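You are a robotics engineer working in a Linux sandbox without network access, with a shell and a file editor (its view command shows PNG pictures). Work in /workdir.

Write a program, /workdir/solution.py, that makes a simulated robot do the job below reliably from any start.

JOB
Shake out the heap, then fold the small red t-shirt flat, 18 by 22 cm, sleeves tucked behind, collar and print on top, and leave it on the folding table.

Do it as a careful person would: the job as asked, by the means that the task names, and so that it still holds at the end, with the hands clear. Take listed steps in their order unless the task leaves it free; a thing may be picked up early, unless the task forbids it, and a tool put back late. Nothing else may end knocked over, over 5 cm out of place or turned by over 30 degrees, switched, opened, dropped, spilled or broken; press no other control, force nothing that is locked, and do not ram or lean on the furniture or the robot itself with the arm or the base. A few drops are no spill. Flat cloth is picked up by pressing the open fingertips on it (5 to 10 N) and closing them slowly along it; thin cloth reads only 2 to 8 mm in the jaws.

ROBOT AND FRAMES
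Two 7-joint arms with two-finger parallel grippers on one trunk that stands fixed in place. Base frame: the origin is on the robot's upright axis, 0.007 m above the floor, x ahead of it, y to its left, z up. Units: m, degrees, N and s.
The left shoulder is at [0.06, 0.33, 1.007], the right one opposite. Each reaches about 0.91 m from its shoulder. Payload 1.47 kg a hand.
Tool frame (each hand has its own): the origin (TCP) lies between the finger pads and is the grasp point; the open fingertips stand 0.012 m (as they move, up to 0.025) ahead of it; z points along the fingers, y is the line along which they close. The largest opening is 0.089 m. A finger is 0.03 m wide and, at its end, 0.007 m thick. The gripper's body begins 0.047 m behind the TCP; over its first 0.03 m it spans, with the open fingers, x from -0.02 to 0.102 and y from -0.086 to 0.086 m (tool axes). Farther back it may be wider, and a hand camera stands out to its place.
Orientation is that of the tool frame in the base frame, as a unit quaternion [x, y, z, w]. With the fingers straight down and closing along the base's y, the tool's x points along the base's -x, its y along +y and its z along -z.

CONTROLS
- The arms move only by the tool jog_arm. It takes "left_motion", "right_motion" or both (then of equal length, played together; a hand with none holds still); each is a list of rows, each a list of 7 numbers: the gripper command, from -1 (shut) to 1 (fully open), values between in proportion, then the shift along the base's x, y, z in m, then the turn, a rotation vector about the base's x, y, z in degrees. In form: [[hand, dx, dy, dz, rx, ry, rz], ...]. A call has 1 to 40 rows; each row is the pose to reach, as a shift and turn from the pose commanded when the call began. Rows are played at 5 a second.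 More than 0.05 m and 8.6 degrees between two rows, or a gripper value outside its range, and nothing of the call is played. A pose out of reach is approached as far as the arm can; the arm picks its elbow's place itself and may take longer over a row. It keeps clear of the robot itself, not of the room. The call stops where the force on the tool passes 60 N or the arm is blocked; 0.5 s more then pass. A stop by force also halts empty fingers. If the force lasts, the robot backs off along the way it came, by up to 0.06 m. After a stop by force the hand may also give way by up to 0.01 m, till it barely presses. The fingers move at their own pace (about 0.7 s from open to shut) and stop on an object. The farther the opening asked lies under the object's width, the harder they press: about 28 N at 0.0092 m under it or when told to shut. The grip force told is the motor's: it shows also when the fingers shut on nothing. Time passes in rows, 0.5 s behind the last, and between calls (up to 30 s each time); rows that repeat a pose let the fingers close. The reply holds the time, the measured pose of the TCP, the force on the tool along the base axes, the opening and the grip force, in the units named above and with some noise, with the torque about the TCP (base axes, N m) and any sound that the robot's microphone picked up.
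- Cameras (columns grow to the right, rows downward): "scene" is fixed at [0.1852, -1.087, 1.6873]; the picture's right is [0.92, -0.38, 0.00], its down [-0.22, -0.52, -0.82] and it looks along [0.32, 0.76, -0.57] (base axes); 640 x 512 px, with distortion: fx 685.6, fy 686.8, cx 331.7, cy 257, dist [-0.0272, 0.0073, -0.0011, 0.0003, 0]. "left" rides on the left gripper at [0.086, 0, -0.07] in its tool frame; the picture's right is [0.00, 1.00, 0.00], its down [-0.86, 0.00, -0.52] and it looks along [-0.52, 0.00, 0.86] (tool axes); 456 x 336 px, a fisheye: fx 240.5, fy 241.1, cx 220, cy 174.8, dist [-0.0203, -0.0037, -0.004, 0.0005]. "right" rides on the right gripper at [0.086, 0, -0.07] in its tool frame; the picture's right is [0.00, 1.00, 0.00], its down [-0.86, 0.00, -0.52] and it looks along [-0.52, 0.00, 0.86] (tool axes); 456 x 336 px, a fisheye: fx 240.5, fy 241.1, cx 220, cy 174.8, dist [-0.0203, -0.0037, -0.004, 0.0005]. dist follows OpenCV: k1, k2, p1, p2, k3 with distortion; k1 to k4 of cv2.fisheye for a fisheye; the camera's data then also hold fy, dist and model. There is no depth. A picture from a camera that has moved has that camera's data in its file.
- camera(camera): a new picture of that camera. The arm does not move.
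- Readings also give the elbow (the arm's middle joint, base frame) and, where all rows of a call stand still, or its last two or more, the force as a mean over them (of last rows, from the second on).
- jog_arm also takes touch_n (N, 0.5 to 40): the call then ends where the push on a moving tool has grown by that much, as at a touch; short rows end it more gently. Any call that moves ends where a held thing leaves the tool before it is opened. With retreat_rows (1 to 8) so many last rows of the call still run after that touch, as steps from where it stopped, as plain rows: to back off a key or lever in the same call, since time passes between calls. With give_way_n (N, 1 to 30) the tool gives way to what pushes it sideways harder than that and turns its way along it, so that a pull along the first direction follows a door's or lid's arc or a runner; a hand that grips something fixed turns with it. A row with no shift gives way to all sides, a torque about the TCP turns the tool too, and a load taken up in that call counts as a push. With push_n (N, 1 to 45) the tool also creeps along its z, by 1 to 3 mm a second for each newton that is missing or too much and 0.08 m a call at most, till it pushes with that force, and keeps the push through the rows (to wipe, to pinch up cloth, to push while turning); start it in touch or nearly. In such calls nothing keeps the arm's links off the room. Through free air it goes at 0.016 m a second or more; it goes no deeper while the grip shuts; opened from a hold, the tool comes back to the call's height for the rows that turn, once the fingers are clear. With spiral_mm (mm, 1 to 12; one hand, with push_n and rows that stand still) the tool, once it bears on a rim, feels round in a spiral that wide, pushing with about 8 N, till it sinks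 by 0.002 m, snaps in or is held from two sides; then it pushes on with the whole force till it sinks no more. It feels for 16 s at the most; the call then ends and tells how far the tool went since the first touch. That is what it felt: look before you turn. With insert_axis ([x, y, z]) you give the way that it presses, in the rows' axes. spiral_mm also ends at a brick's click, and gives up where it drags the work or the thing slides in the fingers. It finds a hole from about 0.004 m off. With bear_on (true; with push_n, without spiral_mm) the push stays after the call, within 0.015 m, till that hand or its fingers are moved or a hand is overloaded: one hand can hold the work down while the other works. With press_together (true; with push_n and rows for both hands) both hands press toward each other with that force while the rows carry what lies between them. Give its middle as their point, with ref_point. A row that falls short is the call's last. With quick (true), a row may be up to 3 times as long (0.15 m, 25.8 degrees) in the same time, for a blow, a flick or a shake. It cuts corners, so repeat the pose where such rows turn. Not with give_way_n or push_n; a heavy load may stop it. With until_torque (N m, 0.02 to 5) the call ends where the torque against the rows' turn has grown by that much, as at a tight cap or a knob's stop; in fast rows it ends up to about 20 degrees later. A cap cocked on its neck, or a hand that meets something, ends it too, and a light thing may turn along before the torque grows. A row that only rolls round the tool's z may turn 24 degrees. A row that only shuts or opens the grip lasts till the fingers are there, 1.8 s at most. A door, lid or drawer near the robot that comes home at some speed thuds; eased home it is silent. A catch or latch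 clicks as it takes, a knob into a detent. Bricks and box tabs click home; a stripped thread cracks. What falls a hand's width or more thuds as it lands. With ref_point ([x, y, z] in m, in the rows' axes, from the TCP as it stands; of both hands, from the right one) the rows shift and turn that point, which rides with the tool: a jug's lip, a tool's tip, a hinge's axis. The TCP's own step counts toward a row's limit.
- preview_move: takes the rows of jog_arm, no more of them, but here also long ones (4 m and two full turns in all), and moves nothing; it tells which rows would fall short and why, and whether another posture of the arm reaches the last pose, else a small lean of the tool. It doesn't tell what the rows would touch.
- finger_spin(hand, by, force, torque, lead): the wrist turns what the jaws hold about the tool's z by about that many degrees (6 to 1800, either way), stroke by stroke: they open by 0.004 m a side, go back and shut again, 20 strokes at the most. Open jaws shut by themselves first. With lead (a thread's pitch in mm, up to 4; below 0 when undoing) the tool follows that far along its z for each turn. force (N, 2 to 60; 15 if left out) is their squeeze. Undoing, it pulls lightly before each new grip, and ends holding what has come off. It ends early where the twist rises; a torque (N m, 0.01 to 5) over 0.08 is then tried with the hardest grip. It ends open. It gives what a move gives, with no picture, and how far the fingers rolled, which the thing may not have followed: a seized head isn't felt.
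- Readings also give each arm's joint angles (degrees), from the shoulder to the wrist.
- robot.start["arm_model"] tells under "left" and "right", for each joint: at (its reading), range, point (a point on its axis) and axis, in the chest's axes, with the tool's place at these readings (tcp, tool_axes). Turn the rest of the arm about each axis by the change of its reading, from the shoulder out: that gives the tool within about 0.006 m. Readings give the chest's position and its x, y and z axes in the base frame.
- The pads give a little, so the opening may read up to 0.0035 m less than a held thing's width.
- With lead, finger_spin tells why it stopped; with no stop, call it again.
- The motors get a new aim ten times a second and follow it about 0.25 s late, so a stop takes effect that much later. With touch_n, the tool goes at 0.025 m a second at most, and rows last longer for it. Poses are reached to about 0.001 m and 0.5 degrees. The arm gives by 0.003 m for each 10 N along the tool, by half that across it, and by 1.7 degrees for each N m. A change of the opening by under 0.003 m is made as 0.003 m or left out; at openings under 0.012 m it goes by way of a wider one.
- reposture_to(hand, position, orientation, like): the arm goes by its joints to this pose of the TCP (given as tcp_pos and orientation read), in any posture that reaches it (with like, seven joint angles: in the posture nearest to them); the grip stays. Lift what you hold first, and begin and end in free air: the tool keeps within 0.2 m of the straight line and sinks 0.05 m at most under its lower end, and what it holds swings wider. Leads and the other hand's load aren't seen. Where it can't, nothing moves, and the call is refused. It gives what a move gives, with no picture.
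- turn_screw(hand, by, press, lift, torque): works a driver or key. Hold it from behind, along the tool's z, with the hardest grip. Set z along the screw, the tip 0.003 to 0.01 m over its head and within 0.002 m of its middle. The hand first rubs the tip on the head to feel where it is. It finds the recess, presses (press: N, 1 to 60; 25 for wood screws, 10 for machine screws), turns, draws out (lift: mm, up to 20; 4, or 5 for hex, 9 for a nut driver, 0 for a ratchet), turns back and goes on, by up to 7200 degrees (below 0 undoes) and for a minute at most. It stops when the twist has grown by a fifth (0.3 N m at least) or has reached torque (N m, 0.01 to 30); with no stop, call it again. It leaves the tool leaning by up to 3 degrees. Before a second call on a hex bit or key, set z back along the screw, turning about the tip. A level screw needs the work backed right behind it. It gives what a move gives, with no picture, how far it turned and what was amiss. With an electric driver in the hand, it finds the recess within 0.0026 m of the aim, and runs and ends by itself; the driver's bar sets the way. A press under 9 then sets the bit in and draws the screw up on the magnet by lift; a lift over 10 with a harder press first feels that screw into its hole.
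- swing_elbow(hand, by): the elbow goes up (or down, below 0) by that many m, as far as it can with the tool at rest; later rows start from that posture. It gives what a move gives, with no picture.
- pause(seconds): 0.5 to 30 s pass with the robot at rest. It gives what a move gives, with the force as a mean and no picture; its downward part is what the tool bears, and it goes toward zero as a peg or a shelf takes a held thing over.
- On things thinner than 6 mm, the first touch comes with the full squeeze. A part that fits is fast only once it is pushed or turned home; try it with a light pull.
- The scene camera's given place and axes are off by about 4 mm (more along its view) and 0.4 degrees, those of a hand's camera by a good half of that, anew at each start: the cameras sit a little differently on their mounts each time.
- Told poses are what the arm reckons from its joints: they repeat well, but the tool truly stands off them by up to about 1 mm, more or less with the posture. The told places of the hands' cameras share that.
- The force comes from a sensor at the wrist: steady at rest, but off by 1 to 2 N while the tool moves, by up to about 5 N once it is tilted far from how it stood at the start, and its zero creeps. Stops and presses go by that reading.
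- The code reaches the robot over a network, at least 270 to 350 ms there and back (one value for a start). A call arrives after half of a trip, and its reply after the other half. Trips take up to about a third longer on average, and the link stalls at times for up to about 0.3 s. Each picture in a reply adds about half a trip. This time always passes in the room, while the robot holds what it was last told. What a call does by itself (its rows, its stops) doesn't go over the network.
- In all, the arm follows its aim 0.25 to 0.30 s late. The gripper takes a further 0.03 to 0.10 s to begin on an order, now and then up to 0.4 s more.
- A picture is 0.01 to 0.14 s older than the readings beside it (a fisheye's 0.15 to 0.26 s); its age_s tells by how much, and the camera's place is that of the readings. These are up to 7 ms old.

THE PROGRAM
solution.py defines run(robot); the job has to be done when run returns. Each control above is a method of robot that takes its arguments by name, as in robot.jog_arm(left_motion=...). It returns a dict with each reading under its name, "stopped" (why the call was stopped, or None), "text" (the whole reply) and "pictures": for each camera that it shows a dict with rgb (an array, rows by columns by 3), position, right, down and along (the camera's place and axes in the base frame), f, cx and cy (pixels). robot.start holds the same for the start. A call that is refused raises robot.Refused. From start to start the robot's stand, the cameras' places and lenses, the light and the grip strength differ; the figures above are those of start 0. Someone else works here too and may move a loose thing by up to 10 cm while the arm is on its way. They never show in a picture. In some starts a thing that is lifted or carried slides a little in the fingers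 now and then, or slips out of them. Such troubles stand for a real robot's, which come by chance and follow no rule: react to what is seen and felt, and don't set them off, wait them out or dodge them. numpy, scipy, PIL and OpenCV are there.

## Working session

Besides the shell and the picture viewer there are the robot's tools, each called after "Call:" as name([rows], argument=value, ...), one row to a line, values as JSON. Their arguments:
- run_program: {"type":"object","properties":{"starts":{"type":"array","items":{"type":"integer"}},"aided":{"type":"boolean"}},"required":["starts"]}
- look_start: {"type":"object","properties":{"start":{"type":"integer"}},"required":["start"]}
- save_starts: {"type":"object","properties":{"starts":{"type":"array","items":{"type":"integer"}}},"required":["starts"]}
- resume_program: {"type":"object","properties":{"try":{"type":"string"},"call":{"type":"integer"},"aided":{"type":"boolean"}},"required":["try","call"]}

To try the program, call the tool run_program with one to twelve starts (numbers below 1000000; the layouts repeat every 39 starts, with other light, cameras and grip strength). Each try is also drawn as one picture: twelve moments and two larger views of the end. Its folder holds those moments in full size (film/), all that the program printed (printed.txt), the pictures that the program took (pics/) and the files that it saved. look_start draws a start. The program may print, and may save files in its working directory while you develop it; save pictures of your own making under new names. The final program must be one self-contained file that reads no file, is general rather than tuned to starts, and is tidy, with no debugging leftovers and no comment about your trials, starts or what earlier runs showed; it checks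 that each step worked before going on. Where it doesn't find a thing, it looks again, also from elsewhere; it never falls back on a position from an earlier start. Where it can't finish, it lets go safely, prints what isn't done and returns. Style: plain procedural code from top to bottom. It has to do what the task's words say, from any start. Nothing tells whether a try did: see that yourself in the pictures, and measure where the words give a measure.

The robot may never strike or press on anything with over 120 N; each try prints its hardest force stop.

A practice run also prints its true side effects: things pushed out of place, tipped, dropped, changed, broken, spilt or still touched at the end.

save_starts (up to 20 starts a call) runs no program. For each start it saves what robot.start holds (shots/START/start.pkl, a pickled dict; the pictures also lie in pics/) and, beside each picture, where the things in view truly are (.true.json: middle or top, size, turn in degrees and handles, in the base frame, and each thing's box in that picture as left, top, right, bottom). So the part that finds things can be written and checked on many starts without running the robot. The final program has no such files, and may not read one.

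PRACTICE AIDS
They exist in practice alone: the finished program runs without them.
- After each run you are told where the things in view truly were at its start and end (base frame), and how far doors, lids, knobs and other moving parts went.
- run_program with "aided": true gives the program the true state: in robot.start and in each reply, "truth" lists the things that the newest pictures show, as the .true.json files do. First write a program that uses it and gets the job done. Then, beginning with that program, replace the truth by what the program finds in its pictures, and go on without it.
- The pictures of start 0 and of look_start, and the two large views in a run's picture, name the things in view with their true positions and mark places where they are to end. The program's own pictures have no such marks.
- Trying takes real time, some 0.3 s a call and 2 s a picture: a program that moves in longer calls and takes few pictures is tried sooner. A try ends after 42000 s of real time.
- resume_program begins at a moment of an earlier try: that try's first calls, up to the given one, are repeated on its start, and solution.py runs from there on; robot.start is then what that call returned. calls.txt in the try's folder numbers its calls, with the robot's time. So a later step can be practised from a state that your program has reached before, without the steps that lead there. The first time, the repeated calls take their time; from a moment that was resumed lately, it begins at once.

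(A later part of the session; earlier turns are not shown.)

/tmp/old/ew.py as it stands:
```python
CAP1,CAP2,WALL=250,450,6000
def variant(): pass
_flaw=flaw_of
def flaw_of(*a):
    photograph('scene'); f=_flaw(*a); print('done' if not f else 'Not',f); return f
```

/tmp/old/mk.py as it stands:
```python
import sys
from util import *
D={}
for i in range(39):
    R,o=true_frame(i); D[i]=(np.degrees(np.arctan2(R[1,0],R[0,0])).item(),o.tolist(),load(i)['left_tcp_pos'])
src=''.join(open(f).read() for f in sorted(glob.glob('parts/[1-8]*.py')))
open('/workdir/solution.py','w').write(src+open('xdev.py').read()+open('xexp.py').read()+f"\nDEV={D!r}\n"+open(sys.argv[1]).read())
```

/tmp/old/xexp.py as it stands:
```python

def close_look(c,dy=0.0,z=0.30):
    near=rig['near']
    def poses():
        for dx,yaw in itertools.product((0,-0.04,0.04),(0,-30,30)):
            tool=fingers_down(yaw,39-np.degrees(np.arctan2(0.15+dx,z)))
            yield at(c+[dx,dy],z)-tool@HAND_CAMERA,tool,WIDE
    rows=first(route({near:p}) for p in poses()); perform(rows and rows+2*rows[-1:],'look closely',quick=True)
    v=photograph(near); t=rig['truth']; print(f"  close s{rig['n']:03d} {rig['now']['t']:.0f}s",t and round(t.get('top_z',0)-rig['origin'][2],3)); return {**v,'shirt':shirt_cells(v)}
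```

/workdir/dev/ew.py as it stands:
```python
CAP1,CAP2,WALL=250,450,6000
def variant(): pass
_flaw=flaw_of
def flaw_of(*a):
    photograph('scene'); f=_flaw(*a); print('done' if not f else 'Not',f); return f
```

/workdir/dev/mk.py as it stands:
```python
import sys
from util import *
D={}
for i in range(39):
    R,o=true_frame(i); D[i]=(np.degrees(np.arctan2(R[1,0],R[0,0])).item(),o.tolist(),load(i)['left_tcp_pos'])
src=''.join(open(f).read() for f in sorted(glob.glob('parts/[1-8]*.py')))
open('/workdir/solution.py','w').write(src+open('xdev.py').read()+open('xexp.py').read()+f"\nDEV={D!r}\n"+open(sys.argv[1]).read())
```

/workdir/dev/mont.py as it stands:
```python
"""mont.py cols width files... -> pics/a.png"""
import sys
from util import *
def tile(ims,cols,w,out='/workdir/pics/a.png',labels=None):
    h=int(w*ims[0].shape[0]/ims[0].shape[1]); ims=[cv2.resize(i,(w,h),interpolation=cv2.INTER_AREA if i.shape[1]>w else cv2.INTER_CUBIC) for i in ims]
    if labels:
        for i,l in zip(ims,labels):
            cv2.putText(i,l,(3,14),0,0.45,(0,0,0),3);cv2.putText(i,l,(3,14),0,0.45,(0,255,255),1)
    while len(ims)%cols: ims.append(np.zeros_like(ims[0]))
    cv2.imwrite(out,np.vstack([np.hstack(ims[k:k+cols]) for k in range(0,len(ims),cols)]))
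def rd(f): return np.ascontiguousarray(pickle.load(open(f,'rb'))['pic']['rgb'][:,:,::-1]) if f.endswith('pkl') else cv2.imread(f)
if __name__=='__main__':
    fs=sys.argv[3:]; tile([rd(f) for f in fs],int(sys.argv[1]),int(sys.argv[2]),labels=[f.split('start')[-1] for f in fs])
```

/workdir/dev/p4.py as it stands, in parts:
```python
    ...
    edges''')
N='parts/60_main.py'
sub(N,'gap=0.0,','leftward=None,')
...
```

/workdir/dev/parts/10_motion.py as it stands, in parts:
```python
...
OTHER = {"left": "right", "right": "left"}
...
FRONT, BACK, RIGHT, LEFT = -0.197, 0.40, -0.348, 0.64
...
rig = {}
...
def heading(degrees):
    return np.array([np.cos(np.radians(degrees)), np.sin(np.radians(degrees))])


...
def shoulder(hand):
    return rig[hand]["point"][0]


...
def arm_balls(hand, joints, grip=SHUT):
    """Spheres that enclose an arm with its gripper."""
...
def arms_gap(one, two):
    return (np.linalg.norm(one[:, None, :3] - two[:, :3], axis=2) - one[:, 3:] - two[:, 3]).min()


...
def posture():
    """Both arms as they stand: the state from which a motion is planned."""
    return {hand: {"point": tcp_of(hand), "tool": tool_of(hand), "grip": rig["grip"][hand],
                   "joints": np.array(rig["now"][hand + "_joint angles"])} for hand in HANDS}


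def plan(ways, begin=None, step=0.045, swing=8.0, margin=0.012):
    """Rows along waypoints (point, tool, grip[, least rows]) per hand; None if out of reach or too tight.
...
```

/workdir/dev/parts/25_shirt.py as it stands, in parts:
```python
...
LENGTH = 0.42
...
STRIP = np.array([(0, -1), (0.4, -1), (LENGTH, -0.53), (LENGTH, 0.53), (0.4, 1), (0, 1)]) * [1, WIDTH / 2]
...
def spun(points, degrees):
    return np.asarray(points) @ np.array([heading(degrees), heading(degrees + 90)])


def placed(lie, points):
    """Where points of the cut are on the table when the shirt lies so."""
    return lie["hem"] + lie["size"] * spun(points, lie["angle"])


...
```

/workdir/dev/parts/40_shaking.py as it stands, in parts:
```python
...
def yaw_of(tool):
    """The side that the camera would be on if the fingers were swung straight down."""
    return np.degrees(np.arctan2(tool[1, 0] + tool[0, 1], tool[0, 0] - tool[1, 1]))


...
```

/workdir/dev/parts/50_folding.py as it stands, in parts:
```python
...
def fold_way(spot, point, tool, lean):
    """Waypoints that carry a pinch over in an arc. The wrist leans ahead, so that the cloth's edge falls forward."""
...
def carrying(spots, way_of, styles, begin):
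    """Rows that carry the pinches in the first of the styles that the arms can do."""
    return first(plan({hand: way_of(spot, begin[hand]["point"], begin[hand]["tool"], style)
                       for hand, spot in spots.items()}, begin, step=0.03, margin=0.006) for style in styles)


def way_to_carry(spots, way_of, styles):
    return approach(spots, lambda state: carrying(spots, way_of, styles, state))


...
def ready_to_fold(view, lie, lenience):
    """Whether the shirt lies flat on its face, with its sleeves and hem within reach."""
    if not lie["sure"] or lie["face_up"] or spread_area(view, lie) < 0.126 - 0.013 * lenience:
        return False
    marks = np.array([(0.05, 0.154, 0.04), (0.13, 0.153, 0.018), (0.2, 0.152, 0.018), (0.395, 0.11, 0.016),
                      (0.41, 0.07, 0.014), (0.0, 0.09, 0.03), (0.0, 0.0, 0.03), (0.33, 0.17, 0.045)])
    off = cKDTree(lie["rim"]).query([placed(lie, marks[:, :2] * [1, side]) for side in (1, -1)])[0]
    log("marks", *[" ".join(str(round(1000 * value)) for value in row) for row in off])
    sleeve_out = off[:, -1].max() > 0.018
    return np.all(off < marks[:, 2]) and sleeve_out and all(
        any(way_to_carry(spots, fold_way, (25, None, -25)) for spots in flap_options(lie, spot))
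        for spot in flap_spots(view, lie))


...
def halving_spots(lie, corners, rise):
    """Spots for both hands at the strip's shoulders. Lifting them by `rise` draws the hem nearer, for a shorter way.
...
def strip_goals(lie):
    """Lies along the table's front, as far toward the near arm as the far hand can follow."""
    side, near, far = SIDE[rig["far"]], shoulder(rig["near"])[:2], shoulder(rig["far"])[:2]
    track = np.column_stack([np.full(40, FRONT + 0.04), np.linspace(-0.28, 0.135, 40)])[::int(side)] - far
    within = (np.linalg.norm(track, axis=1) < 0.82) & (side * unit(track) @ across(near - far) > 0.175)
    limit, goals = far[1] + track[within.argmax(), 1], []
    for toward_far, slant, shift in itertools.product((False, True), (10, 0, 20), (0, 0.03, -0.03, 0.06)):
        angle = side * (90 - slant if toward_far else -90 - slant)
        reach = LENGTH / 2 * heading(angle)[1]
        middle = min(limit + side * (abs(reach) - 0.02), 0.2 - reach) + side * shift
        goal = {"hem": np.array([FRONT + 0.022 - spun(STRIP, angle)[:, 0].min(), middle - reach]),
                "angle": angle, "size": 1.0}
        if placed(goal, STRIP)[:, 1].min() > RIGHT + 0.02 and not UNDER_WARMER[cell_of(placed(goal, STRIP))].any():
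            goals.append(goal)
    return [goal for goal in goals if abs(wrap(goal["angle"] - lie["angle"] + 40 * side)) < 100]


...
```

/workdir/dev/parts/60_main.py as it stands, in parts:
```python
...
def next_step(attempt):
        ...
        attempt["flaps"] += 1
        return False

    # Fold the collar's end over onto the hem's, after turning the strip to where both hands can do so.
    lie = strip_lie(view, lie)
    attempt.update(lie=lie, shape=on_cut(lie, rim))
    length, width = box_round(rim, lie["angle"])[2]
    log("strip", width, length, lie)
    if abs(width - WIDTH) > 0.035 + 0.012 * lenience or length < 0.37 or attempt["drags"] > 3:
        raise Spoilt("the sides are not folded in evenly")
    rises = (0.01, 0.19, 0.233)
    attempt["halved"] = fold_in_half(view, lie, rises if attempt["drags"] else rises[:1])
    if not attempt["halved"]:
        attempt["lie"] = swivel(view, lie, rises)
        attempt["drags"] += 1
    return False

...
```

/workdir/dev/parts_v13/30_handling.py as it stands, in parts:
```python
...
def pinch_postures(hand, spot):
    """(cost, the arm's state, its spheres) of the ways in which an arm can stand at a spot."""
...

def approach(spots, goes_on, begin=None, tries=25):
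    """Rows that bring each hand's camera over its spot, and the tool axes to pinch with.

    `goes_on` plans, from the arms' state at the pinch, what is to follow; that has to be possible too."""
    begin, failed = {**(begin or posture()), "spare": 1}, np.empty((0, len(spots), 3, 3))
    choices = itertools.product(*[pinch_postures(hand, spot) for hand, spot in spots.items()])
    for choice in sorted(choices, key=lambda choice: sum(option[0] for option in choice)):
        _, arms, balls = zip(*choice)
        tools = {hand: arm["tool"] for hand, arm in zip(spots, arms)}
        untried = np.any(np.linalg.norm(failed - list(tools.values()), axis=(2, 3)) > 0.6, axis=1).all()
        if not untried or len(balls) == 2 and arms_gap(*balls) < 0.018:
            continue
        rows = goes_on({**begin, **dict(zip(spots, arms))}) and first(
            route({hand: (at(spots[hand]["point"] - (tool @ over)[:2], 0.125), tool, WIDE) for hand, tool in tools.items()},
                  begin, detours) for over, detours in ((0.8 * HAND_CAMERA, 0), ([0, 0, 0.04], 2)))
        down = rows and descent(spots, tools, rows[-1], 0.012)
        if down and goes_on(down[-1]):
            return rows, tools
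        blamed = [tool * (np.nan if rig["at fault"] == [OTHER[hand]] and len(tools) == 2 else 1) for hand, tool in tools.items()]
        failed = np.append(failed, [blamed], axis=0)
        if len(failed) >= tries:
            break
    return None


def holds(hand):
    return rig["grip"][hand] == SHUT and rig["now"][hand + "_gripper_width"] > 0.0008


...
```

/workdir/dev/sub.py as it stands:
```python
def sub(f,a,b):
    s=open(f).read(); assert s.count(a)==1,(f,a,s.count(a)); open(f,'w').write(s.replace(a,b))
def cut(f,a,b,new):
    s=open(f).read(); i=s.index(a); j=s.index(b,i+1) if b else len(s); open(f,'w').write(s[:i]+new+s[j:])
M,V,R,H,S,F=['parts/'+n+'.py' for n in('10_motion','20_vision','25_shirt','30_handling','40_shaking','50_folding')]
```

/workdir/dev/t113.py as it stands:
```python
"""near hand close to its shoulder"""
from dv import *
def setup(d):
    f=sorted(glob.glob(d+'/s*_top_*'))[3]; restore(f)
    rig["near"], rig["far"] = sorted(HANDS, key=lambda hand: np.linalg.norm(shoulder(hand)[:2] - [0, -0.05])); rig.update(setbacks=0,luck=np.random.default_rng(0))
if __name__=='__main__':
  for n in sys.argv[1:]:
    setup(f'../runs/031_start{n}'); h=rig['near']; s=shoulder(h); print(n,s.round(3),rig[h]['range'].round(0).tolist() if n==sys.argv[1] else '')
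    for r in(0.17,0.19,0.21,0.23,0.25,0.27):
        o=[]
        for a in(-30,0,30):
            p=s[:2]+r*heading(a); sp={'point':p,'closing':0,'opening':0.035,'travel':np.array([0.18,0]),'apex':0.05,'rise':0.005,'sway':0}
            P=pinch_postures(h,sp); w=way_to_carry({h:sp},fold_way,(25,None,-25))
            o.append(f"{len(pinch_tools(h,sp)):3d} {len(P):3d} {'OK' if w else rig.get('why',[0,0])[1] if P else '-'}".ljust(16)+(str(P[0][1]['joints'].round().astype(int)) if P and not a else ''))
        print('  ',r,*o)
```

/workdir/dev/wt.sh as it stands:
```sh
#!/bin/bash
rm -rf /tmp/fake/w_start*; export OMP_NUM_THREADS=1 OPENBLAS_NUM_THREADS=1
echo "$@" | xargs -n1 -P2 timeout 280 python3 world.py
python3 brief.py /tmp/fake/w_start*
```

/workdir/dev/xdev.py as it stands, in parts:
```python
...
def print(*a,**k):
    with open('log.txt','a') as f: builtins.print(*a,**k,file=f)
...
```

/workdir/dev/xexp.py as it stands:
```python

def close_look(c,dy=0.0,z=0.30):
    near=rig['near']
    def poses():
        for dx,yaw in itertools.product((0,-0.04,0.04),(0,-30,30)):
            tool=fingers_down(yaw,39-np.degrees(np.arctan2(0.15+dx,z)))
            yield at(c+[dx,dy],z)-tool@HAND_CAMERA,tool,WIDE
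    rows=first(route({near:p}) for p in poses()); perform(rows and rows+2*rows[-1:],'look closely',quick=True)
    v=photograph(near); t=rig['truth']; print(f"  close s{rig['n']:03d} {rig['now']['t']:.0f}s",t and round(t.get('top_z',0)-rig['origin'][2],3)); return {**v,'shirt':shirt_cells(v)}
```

```bash
cd /workdir/dev; cat > t114.py <<'E'
"""C half fold feasibility"""
from t113 import *
import dv
def full(spots,leans,margin=0.006):
    begin={**posture(),'spare':1}; out=[]
    for lean in leans:
        ok={}
        for h,sp in spots.items():
            ok[h]=[]
            for cost,arm,_ in pinch_postures(h,sp):
                g=dv.arms_gap; dv.arms_gap=lambda a,b:1
                rows=plan({h:fold_way(sp,arm['point'],arm['tool'],lean)},{**begin,h:arm},step=0.1,swing=30,margin=margin); dv.arms_gap=g
                if rows and len(rows)==8: ok[h].append((cost,arm,[arm_balls(h,r[h]['joints']) for r in rows]))
        P=[(a[0]+b[0],a,b) for a in ok['left'] for b in ok['right'] if all(arms_gap(x,y)>0.011 for x,y in zip(a[2],b[2]))]
        best=min(P,key=lambda p:p[0]) if P else None
        d=lambda o:f"{yaw_of(o[1]['tool']):.0f}/{np.degrees(np.arccos(-o[1]['tool'][2,2])):.0f}"
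        out.append(f"{lean}: {len(ok['left'])}x{len(ok['right'])}>{len(P)}"+(f" c{best[0]:.0f} {d(best[1])} {d(best[2])}" if P else ''))
    return ' | '.join(out)
C=np.array([[0.39,0.075],[0.39,-0.075],[0.01,0.07],[0.01,-0.07]])
if __name__=='__main__':
  for n in sys.argv[1:]:
    setup(f'../runs/031_start{n}'); print(n,shoulder('left').round(2),shoulder('right').round(2),[(g['hem'].round(2).tolist(),g['angle']) for g in strip_goals({'angle':-90})][:6])
    for x,y,a in[(-0.085,0.33,-90),(-0.085,0.38,-90),(-0.085,0.43,-90),(-0.07,0.38,-92),(-0.1,0.38,-85),(-0.1,0.38,-80)]:
        lie=dict(hem=np.array([x,y]),angle=a,size=1); sp=halving_spots(lie,C,0.01); t=time.time()
        print('  ',x,y,a,[bool(way_to_carry(sp,fold_way,l)) for l in((45,25),(8,None,-8),(-25,))],f'{time.time()-t:.0f}s',full(sp,(45,25,8,-25)))
E
python3 t114.py 202 224 185
```

```text
202 [-0.82  0.38  0.15] [-0.39 -0.13  0.15] [([-0.09, 0.32], -90.0), ([-0.09, 0.35], -90.0), ([-0.09, 0.29], -90.0), ([-0.09, 0.38], -90.0)]
   -0.085 0.33 -90 [False, False, False] 4s 45: 14x18>18 c42 -45/30 60/15 | 25: 16x9>14 c51 -45/42 60/30 | 8: 14x6>3 c87 -60/52 120/20 | -25: 21x0>0
   -0.085 0.38 -90 [False, True, False] 4s 45: 18x44>128 c38 -15/30 75/20 | 25: 21x25>68 c33 -15/30 60/15 | 8: 20x18>69 c33 -15/30 60/15 | -25: 28x7>12 c63 -15/42 -60/42
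   -0.085 0.43 -90 [False, True, True] 3s 45: 1x57>0 | 25: 29x47>225 c34 -30/30 60/15 | 8: 30x33>149 c30 0/30 60/15 | -25: 36x24>122 c30 0/30 60/15
   -0.07 0.38 -92 [False, False, False] 4s 45: 12x15>5 c57 -2/42 73/42 | 25: 22x8>7 c49 -2/42 58/42 | 8: 22x5>6 c50 -17/42 58/42 | -25: 29x3>4 c63 -17/42 -62/42
   -0.1 0.38 -85 [True, True, True] 3s 45: 16x66>233 c26 -25/42 5/15 | 25: 18x63>359 c30 -25/30 50/15 | 8: 16x41>233 c30 -25/30 50/15 | -25: 25x20>61 c55 -25/30 80/42
   -0.1 0.38 -80 [True, True, True] 2s 45: 6x50>93 c40 -20/42 55/15 | 25: 9x44>155 c40 -20/42 55/15 | 8: 8x33>82 c40 -20/42 55/15 | -25: 14x12>29 c63 -20/52 70/42
224 [-0.82  0.37  0.16] [-0.36 -0.1   0.16] [([-0.09, 0.39], -90.0), ([-0.09, 0.42], -90.0), ([-0.09, 0.36], -90.0), ([-0.09, 0.45], -90.0)]
   -0.085 0.33 -90 [False, False, False] 4s 45: 12x8>0 | 25: 17x7>6 c90 -60/52 120/20 | 8: 15x4>3 c90 -60/52 120/20 | -25: 23x0>0
   -0.085 0.38 -90 [False, False, False] 4s 45: 17x21>12 c40 -45/30 60/15 | 25: 21x14>21 c40 -45/30 60/15 | 8: 20x13>24 c40 -45/30 60/15 | -25: 28x4>0
   -0.085 0.43 -90 [True, True, True] 2s 45: 1x33>0 | 25: 31x28>99 c32 -15/30 60/15 | 8: 32x27>117 c32 -15/30 60/15 | -25: 38x20>70 c32 -15/30 60/15
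   -0.07 0.38 -92 [False, False, False] 3s 45: 11x3>0 | 25: 22x2>0 | 8: 21x3>2 c58 -47/42 58/42 | -25: 28x2>0
   -0.1 0.38 -85 [False, True, False] 3s 45: 14x56>95 c34 -40/30 50/15 | 25: 18x44>137 c34 -40/30 50/15 | 8: 16x38>99 c41 -40/30 65/15 | -25: 24x16>4 c83 -25/52 80/60
   -0.1 0.38 -80 [False, True, False] 2s 45: 4x44>20 c48 -50/42 55/15 | 25: 8x32>60 c48 -50/42 55/15 | 8: 9x30>32 c55 -50/52 55/15 | -25: 14x11>1 c95 -50/60 130/20
185 [-0.82  0.39  0.16] [-0.37 -0.09  0.16] [([-0.09, 0.39], -90.0), ([-0.09, 0.42], -90.0), ([-0.09, 0.36], -90.0), ([-0.09, 0.45], -90.0)]
   -0.085 0.33 -90 [False, False, False] 3s 45: 8x8>0 | 25: 12x7>4 c94 -60/60 75/52 | 8: 12x4>1 c96 -60/60 120/20 | -25: 19x0>0
   -0.085 0.38 -90 [False, False, False] 4s 45: 12x20>7 c41 -45/30 60/15 | 25: 19x14>20 c41 -45/30 60/15 | 8: 17x13>22 c41 -45/30 60/15 | -25: 25x6>0
   -0.085 0.43 -90 [False, True, True] 3s 45: 1x38>0 | 25: 28x27>95 c32 -15/30 60/15 | 8: 28x26>102 c32 -15/30 60/15 | -25: 35x20>63 c32 -15/30 60/15
   -0.07 0.38 -92 [False, False, False] 3s 45: 9x2>0 | 25: 18x2>0 | 8: 18x3>1 c58 -47/42 58/42 | -25: 25x2>0
   -0.1 0.38 -85 [False, True, False] 3s 45: 9x55>55 c35 -40/30 50/15 | 25: 15x44>133 c35 -40/30 50/15 | 8: 14x37>94 c42 -40/30 65/15 | -25: 21x15>5 c63 -25/52 65/42
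   -0.1 0.38 -80 [False, True, False] 2s 45: 0x42>0 | 25: 6x29>34 c48 -50/42 55/15 | 8: 8x26>30 c55 -50/52 55/15 | -25: 14x9>1 c96 -50/60 130/20
```

```bash
cd /workdir/dev; cat > t115.py <<'E'
from t114 import *
import inspect
src=open('parts/30_handling.py').read(); src=src[src.index('def approach'):src.index('def holds')]
def make(r1,r2):
    s=src.replace('untried = np.any(np.linalg.norm(failed - list(tools.values()), axis=(2, 3)) > 0.6, axis=1).all()',
      f'untried = np.any(np.linalg.norm(failed - list(tools.values()), axis=(2, 3)) > np.where(np.isnan(failed).any((1,2,3)),{r1},{r2})[:,None], axis=1).all()').replace('return rows, tools','return len(failed)+1')
    exec(s,dv.__dict__); return dv.approach
for n in sys.argv[1:]:
    setup(f'../runs/031_start{n}'); print(n)
    for x,y,a in[(-0.085,0.33,-90),(-0.085,0.38,-90),(-0.085,0.43,-90),(-0.07,0.41,-92),(-0.1,0.38,-85),(-0.1,0.41,-85)]:
        lie=dict(hem=np.array([x,y]),angle=a,size=1); sp=halving_spots(lie,C,0.01); o=[]
        for r1,r2 in((0.6,0.6),(0.4,0.4),(0.1,0.4),(0.1,0.1)):
            f=make(r1,r2); t=time.time(); k=f(sp,lambda st:carrying(sp,fold_way,(45,25),st),tries=300); o.append(f'{k} {time.time()-t:.1f}s'.ljust(12))
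        print('  ',x,y,a,*o)
E
python3 t115.py 202 > /tmp/o1 & python3 t115.py 224 > /tmp/o2; wait; cat /tmp/o1 /tmp/o2
```

```text
202
   -0.085 0.33 -90 None 1.4s    53 2.2s      81 2.9s      110 3.5s    
   -0.085 0.38 -90 None 1.3s    57 2.4s      25 1.2s      26 1.3s     
   -0.085 0.43 -90 None 1.7s    16 1.1s      31 1.5s      32 1.5s     
   -0.07 0.41 -92 None 1.3s    None 2.7s    None 4.4s    124 4.0s    
   -0.1 0.38 -85 12 1.0s      18 1.1s      29 1.4s      22 1.3s     
   -0.1 0.41 -85 21 1.3s      17 1.0s      32 1.4s      24 1.0s     
224
   -0.085 0.33 -90 None 1.2s    None 2.3s    None 3.4s    None 4.7s   
   -0.085 0.38 -90 None 1.2s    None 2.4s    None 3.6s    None 4.3s   
   -0.085 0.43 -90 8 0.8s       14 1.0s      29 1.4s      28 1.3s     
   -0.07 0.41 -92 None 1.1s    None 2.1s    None 3.5s    None 3.6s   
   -0.1 0.38 -85 None 1.2s    None 2.3s    37 1.6s      41 1.7s     
   -0.1 0.41 -85 None 1.2s    None 2.3s    36 1.4s      42 1.6s     
```

```bash
cd /workdir/dev; cat > ed.py <<'E'
from sub import *
sub(H,'def approach(spots, goes_on, begin=None, tries=25):','def approach(spots, goes_on, begin=None, tries=25, unlike=0.6):')
sub(H,'''what is to follow; that has to be possible too."""''','''what is to follow; that has to be possible too.
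    Tool axes are tried only if they are that much `unlike` those that have failed."""''')
sub(H,'axis=(2, 3)) > 0.6, axis=1).all()','axis=(2, 3)) > unlike, axis=1).all()')
sub(H,'''        blamed = [tool * (np.nan if rig["at fault"] == [OTHER[hand]] and len(tools) == 2 else 1) for hand, tool in tools.items()]
''','''        blamed = [tools[hand] * (1 if hand in rig["at fault"] or len(tools) == 1 else np.nan) for hand in tools]
''')
sub(F,'''    return approach(spots, lambda state: carrying(spots, way_of, styles, state))
''','''    effort = {"tries": 200, "unlike": 0.1} if len(spots) == 2 else {}
    return approach(spots, lambda state: carrying(spots, way_of, styles, state), **effort)
''')
cut(F,'    for toward_far, slant, shift in','        if placed(goal, STRIP)','''    slants = (10, 0.022, 0), (-5, 0.014, 0.04), (20, 0.022, 0)  # each with its room to the edge and its lead
    for toward_far, (slant, room, lead), shift in itertools.product((False, True), slants, (0, 0.03, -0.03, 0.06)):
        angle = side * (90 - slant if toward_far else -90 - slant)
        reach = LENGTH / 2 * heading(angle)[1]
        middle = min(limit + side * (abs(reach) - 0.02), 0.2 - reach) + side * (lead + shift)
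        goal = {"hem": np.array([FRONT + room - spun(STRIP, angle)[:, 0].min(), middle - reach]),
                "angle": angle, "size": 1.0}
''')
E
python3 ed.py; python3 mk.py ew.py; time FLAT="0.07,-0.05,0,1" ./wt.sh 7 20 29 46 59 68;  FLAT="0.04,-0.08,0,0" ./wt.sh 7 20 29 2
```

```text
7 140s |.93 HrHl |.86 TUGs1 |.92 Fr |.7 Fr |.5 . . SW |.5 S.010 |.26 |.26 rect 0.184 0.218 0.927 88.440 0.004 -0.000 done None The shirt is shaken out and folded, and lies on the table wi
20 140s |.9 HrHl |.81 TUGs1 |.89 Fr |.68 Fr |.47 . . . SW |.47 S.010 |.25 |.25 rect 0.178 0.214 0.928 86.520 0.005 -0.000 done None The shirt is shaken out and folded, and lies on the table wi
29 171s |.88 HrHl |.81 TUGs1 |.88 Fr |.69 Fr |.48 . . SW |.48 |.48 . . . . . . . . . SW |.48 Fr |.46 S.010 |.25 |.25 rect 0.184 0.213 0.914 83.600 0.006 -0.003 done None The shirt is shaken out and folded, and lies on the table wi
46 141s |.9 HrHl |.84 TUGs1 |.9 Fr |.67 Fr |.48 . . SW |.48 S.010 |.25 |.25 rect 0.182 0.215 0.926 86.520 0.008 -0.003 done None The shirt is shaken out and folded, and lies on the table wi
59 169s |.94 HrHl |.86 TUGs1 |.93 Fr |.7 Fr |.5 . . . . . . . . SW |.5 |.5 . . . . . . . . . SW |.5 Fr |.48 S.010 |.26 |.26 rect 0.184 0.216 0.933 90.240 0.007 0.007 done None The shirt is shaken out and folded, and lies on the table wi
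68 171s |.9 HrHl |.82 TUGs1 |.89 Fr |.7 Fr |.49 . . SW |.49 |.49 . . . . . . . . . SW |.49 Fr |.46 . S.010 |.25 |.25 rect 0.182 0.212 0.927 85.520 0.004 -0.001 done None The shirt is shaken out and folded, and lies on the table wi
2 139s |.9 -HrTrs |.9 Fr |.72 Fr |.49 . . SW |.49 . S.010 |.25 |.25 rect 0.184 0.207 0.954 85.840 0.011 -0.008 done None The shirt is shaken out and folded, and lies on the table wi
7 129s |.93 HlHr |.93 Fr |.73 Fr |.48 . . SW |.48 S.010 |.25 |.25 rect 0.176 0.215 0.937 88.280 0.010 -0.001 done None The shirt is shaken out and folded, and lies on the table wi
20 130s |.9 HlHr |.9 Fr |.72 Fr |.47 . . SW |.47 S.010 |.24 |.24 rect 0.177 0.210 0.939 85.680 0.010 -0.002 done None The shirt is shaken out and folded, and lies on the table wi
29 130s |.88 HlHr |.89 Fr |.71 Fr |.46 . . SW |.46 S.010 |.24 |.24 rect 0.176 0.214 0.932 85.200 0.011 -0.002 done None The shirt is shaken out and folded, and lies on the table wi
real	2m1.185s
user	3m16.606s
sys	0m1.744s
```

```bash
cd /workdir/dev; cat > ed.py <<'E'
from sub import *
sub(F,'(0.0, 0.09, 0.03), (0.0, 0.0, 0.03)','(0.0, 0.09, 0.04), (0.0, 0.0, 0.04)')
sub(F,'np.all(off < marks[:, 2]) and sleeve_out','np.all(off < marks[:, 2] + 0.012 * lenience) and sleeve_out')
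sub('parts/60_main.py','length < 0.37','length < 0.36')
E
python3 ed.py; python3 mk.py ew.py; time ./wt.sh 0 1 3 5 6 10 11 17 13 16 4 8
```

```text
0 221s |.18 1s |.18 1s |.44 HlTr |.74 HlTl* |.93 HlHrs |.93 Fr |.74 Fr |.47 . . SW |.47 S.010 |.24 |.24 rect 0.174 0.210 0.951 87.000 0.016 -0.006 done None The shirt is shaken out and folded, and lies on the table wi
1 203s |.21 1s |.44 HlTr |.73 HlTl* |.92 HlHrs |.92 Fr |.74 Fr |.46 . . SW |.46 S.010 |.24 |.24 rect 0.173 0.209 0.945 86.240 0.016 -0.007 done None The shirt is shaken out and folded, and lies on the table wi
3 186s |.17 1s |.21 1s |.4 ?? |.76 HrTr* |.89 Fl |.68 Fl |.45 . . SW |.45 . S.010 |.23 |.23 rect 0.169 0.207 0.949 85.600 0.004 -0.009 done None The shirt is shaken out and folded, and lies on the table wi
4 205s |.25 1s |.46 HlTr |.76 HlTl* |.96 |.96 HlHrs |.96 Fr |.76 Fr |.49 . . SW |.49 S.010 |.25 |.25 rect 0.177 0.212 0.968 90.720 0.014 -0.001 done None The shirt is shaken out and folded, and lies on the table wi
5 172s |.16 1s |.38 ?? |.8 HlHr* |.94 Fl |.73 Fl |.5 . . SW |.5 S.010 |.26 |.26 rect 0.182 0.215 0.941 90.200 0.006 -0.003 done None The shirt is shaken out and folded, and lies on the table wi
6 169s |.29 1s |.45 TrHl |.7 TlHl* |.92 Fl |.75 Fl |.49 . . SW |.49 S.010 |.25 |.25 rect 0.179 0.212 0.943 87.880 0.015 -0.006 done None The shirt is shaken out and folded, and lies on the table wi
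8 222s |.19 1s |.19 1s |.43 ?? |.73 HlTl* |.91 HlHrs |.9 Fr |.71 Fr |.46 . . SW |.46 . S.010 |.24 |.24 rect 0.173 0.207 0.966 85.600 0.014 -0.005 done None The shirt is shaken out and folded, and lies on the table wi
10 187s |.18 1s |.21 1s |.43 ?? |.79 HrTr* |.96 Fl |.76 Fl |.48 . . SW |.48 S.010 |.25 |.25 rect 0.174 0.212 0.969 90.080 0.012 -0.000 done None The shirt is shaken out and folded, and lies on the table wi
11 166s |.2 1s |.44 HrTl |.69 HrTr* |.89 Fr |.72 Fr |.49 . . SW |.49 S.010 |.25 |.25 rect 0.183 0.211 0.936 84.800 0.011 -0.009 done None The shirt is shaken out and folded, and lies on the table wi
13 208s |.22 1s |.42 ?? |.71 CrTl* |.7 HlTl |.95 HrHls |.93 Fl |.7 Fl |.49 S.010 |.25 |.25 rect 0.179 0.216 0.938 89.240 0.014 -0.003 done None The shirt is shaken out and folded, and lies on the table wi
16 262s |.17 1s |.45 ?? |.7 TlHl* |.93 Fl |.75 Fl |.48 . . SW |.48 S.010 |.25 |.25 rect 0.177 0.213 0.937 87.880 0.020 -0.006 Not the fold is lopsided !<the fold is lopsided (right reach [-0.328, -0.287,> |.25 1s |.37 ?? |.58 |.58 HlHr |.92 HrHl |.89 CAP
17 222s |.18 1s |.43 ?? |.75 TrTl* |.76 PASS HrHls |.41 |.58 HrHl |.92 Fr |.69 Fr |.48 . . SW |.48 S.010 |.25 |.25 rect 0.176 0.213 0.948 90.000 0.011 -0.004 done None The shirt is shaken out and folded, and lies on the table wi
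real	1m42.445s
user	2m58.099s
sys	0m3.494s
```

```bash
cd /workdir/dev; ls parts; wc -l parts/*; cat e21.py; ls ../runs | tail -20
```

```text
10_motion.py
20_vision.py
22_table.py
25_shirt.py
30_handling.py
40_shaking.py
50_folding.py
60_main.py
  371 parts/10_motion.py
  164 parts/20_vision.py
   88 parts/22_table.py
  133 parts/25_shirt.py
  264 parts/30_handling.py
  433 parts/40_shaking.py
  321 parts/50_folding.py
  106 parts/60_main.py
 1880 total
CAP1,CAP2,WALL=1500,1700,9500
def variant(): pass
_flaw=flaw_of
def flaw_of(view,lie,slack):
    photograph('scene'); f=_flaw(view,lie,0); print('done' if not f else 'Not',f)
    try: close_look(MAP[view['shirt']].mean(0))
    except Hindered as e: log('exp',*str(e).split(),rig['why'])
    return f or ('again' if time.time()-rig['w']<6500 else None)
030_start141
030_start146
030_start148
030_start151
030_start163
030_start176
031_start185
031_start197
031_start198
031_start200
031_start202
031_start205
031_start206
031_start211
031_start215
031_start218
031_start224
031_start241
032_start3
032_start7
```

```bash
cd /workdir/dev; cp -r parts parts_v14; python3 mk.py e21.py; python3 -c "import ast;ast.parse(open('/workdir/solution.py').read())"; wc /workdir/solution.py; cat mk.py; cat harness.py 2>/dev/null | head -120
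```

```text
  1963  12873 102877 /workdir/solution.py
import sys
from util import *
D={}
for i in range(39):
    R,o=true_frame(i); D[i]=(np.degrees(np.arctan2(R[1,0],R[0,0])).item(),o.tolist(),load(i)['left_tcp_pos'])
src=''.join(open(f).read() for f in sorted(glob.glob('parts/[1-8]*.py')))
open('/workdir/solution.py','w').write(src+open('xdev.py').read()+open('xexp.py').read()+f"\nDEV={D!r}\n"+open(sys.argv[1]).read())
```

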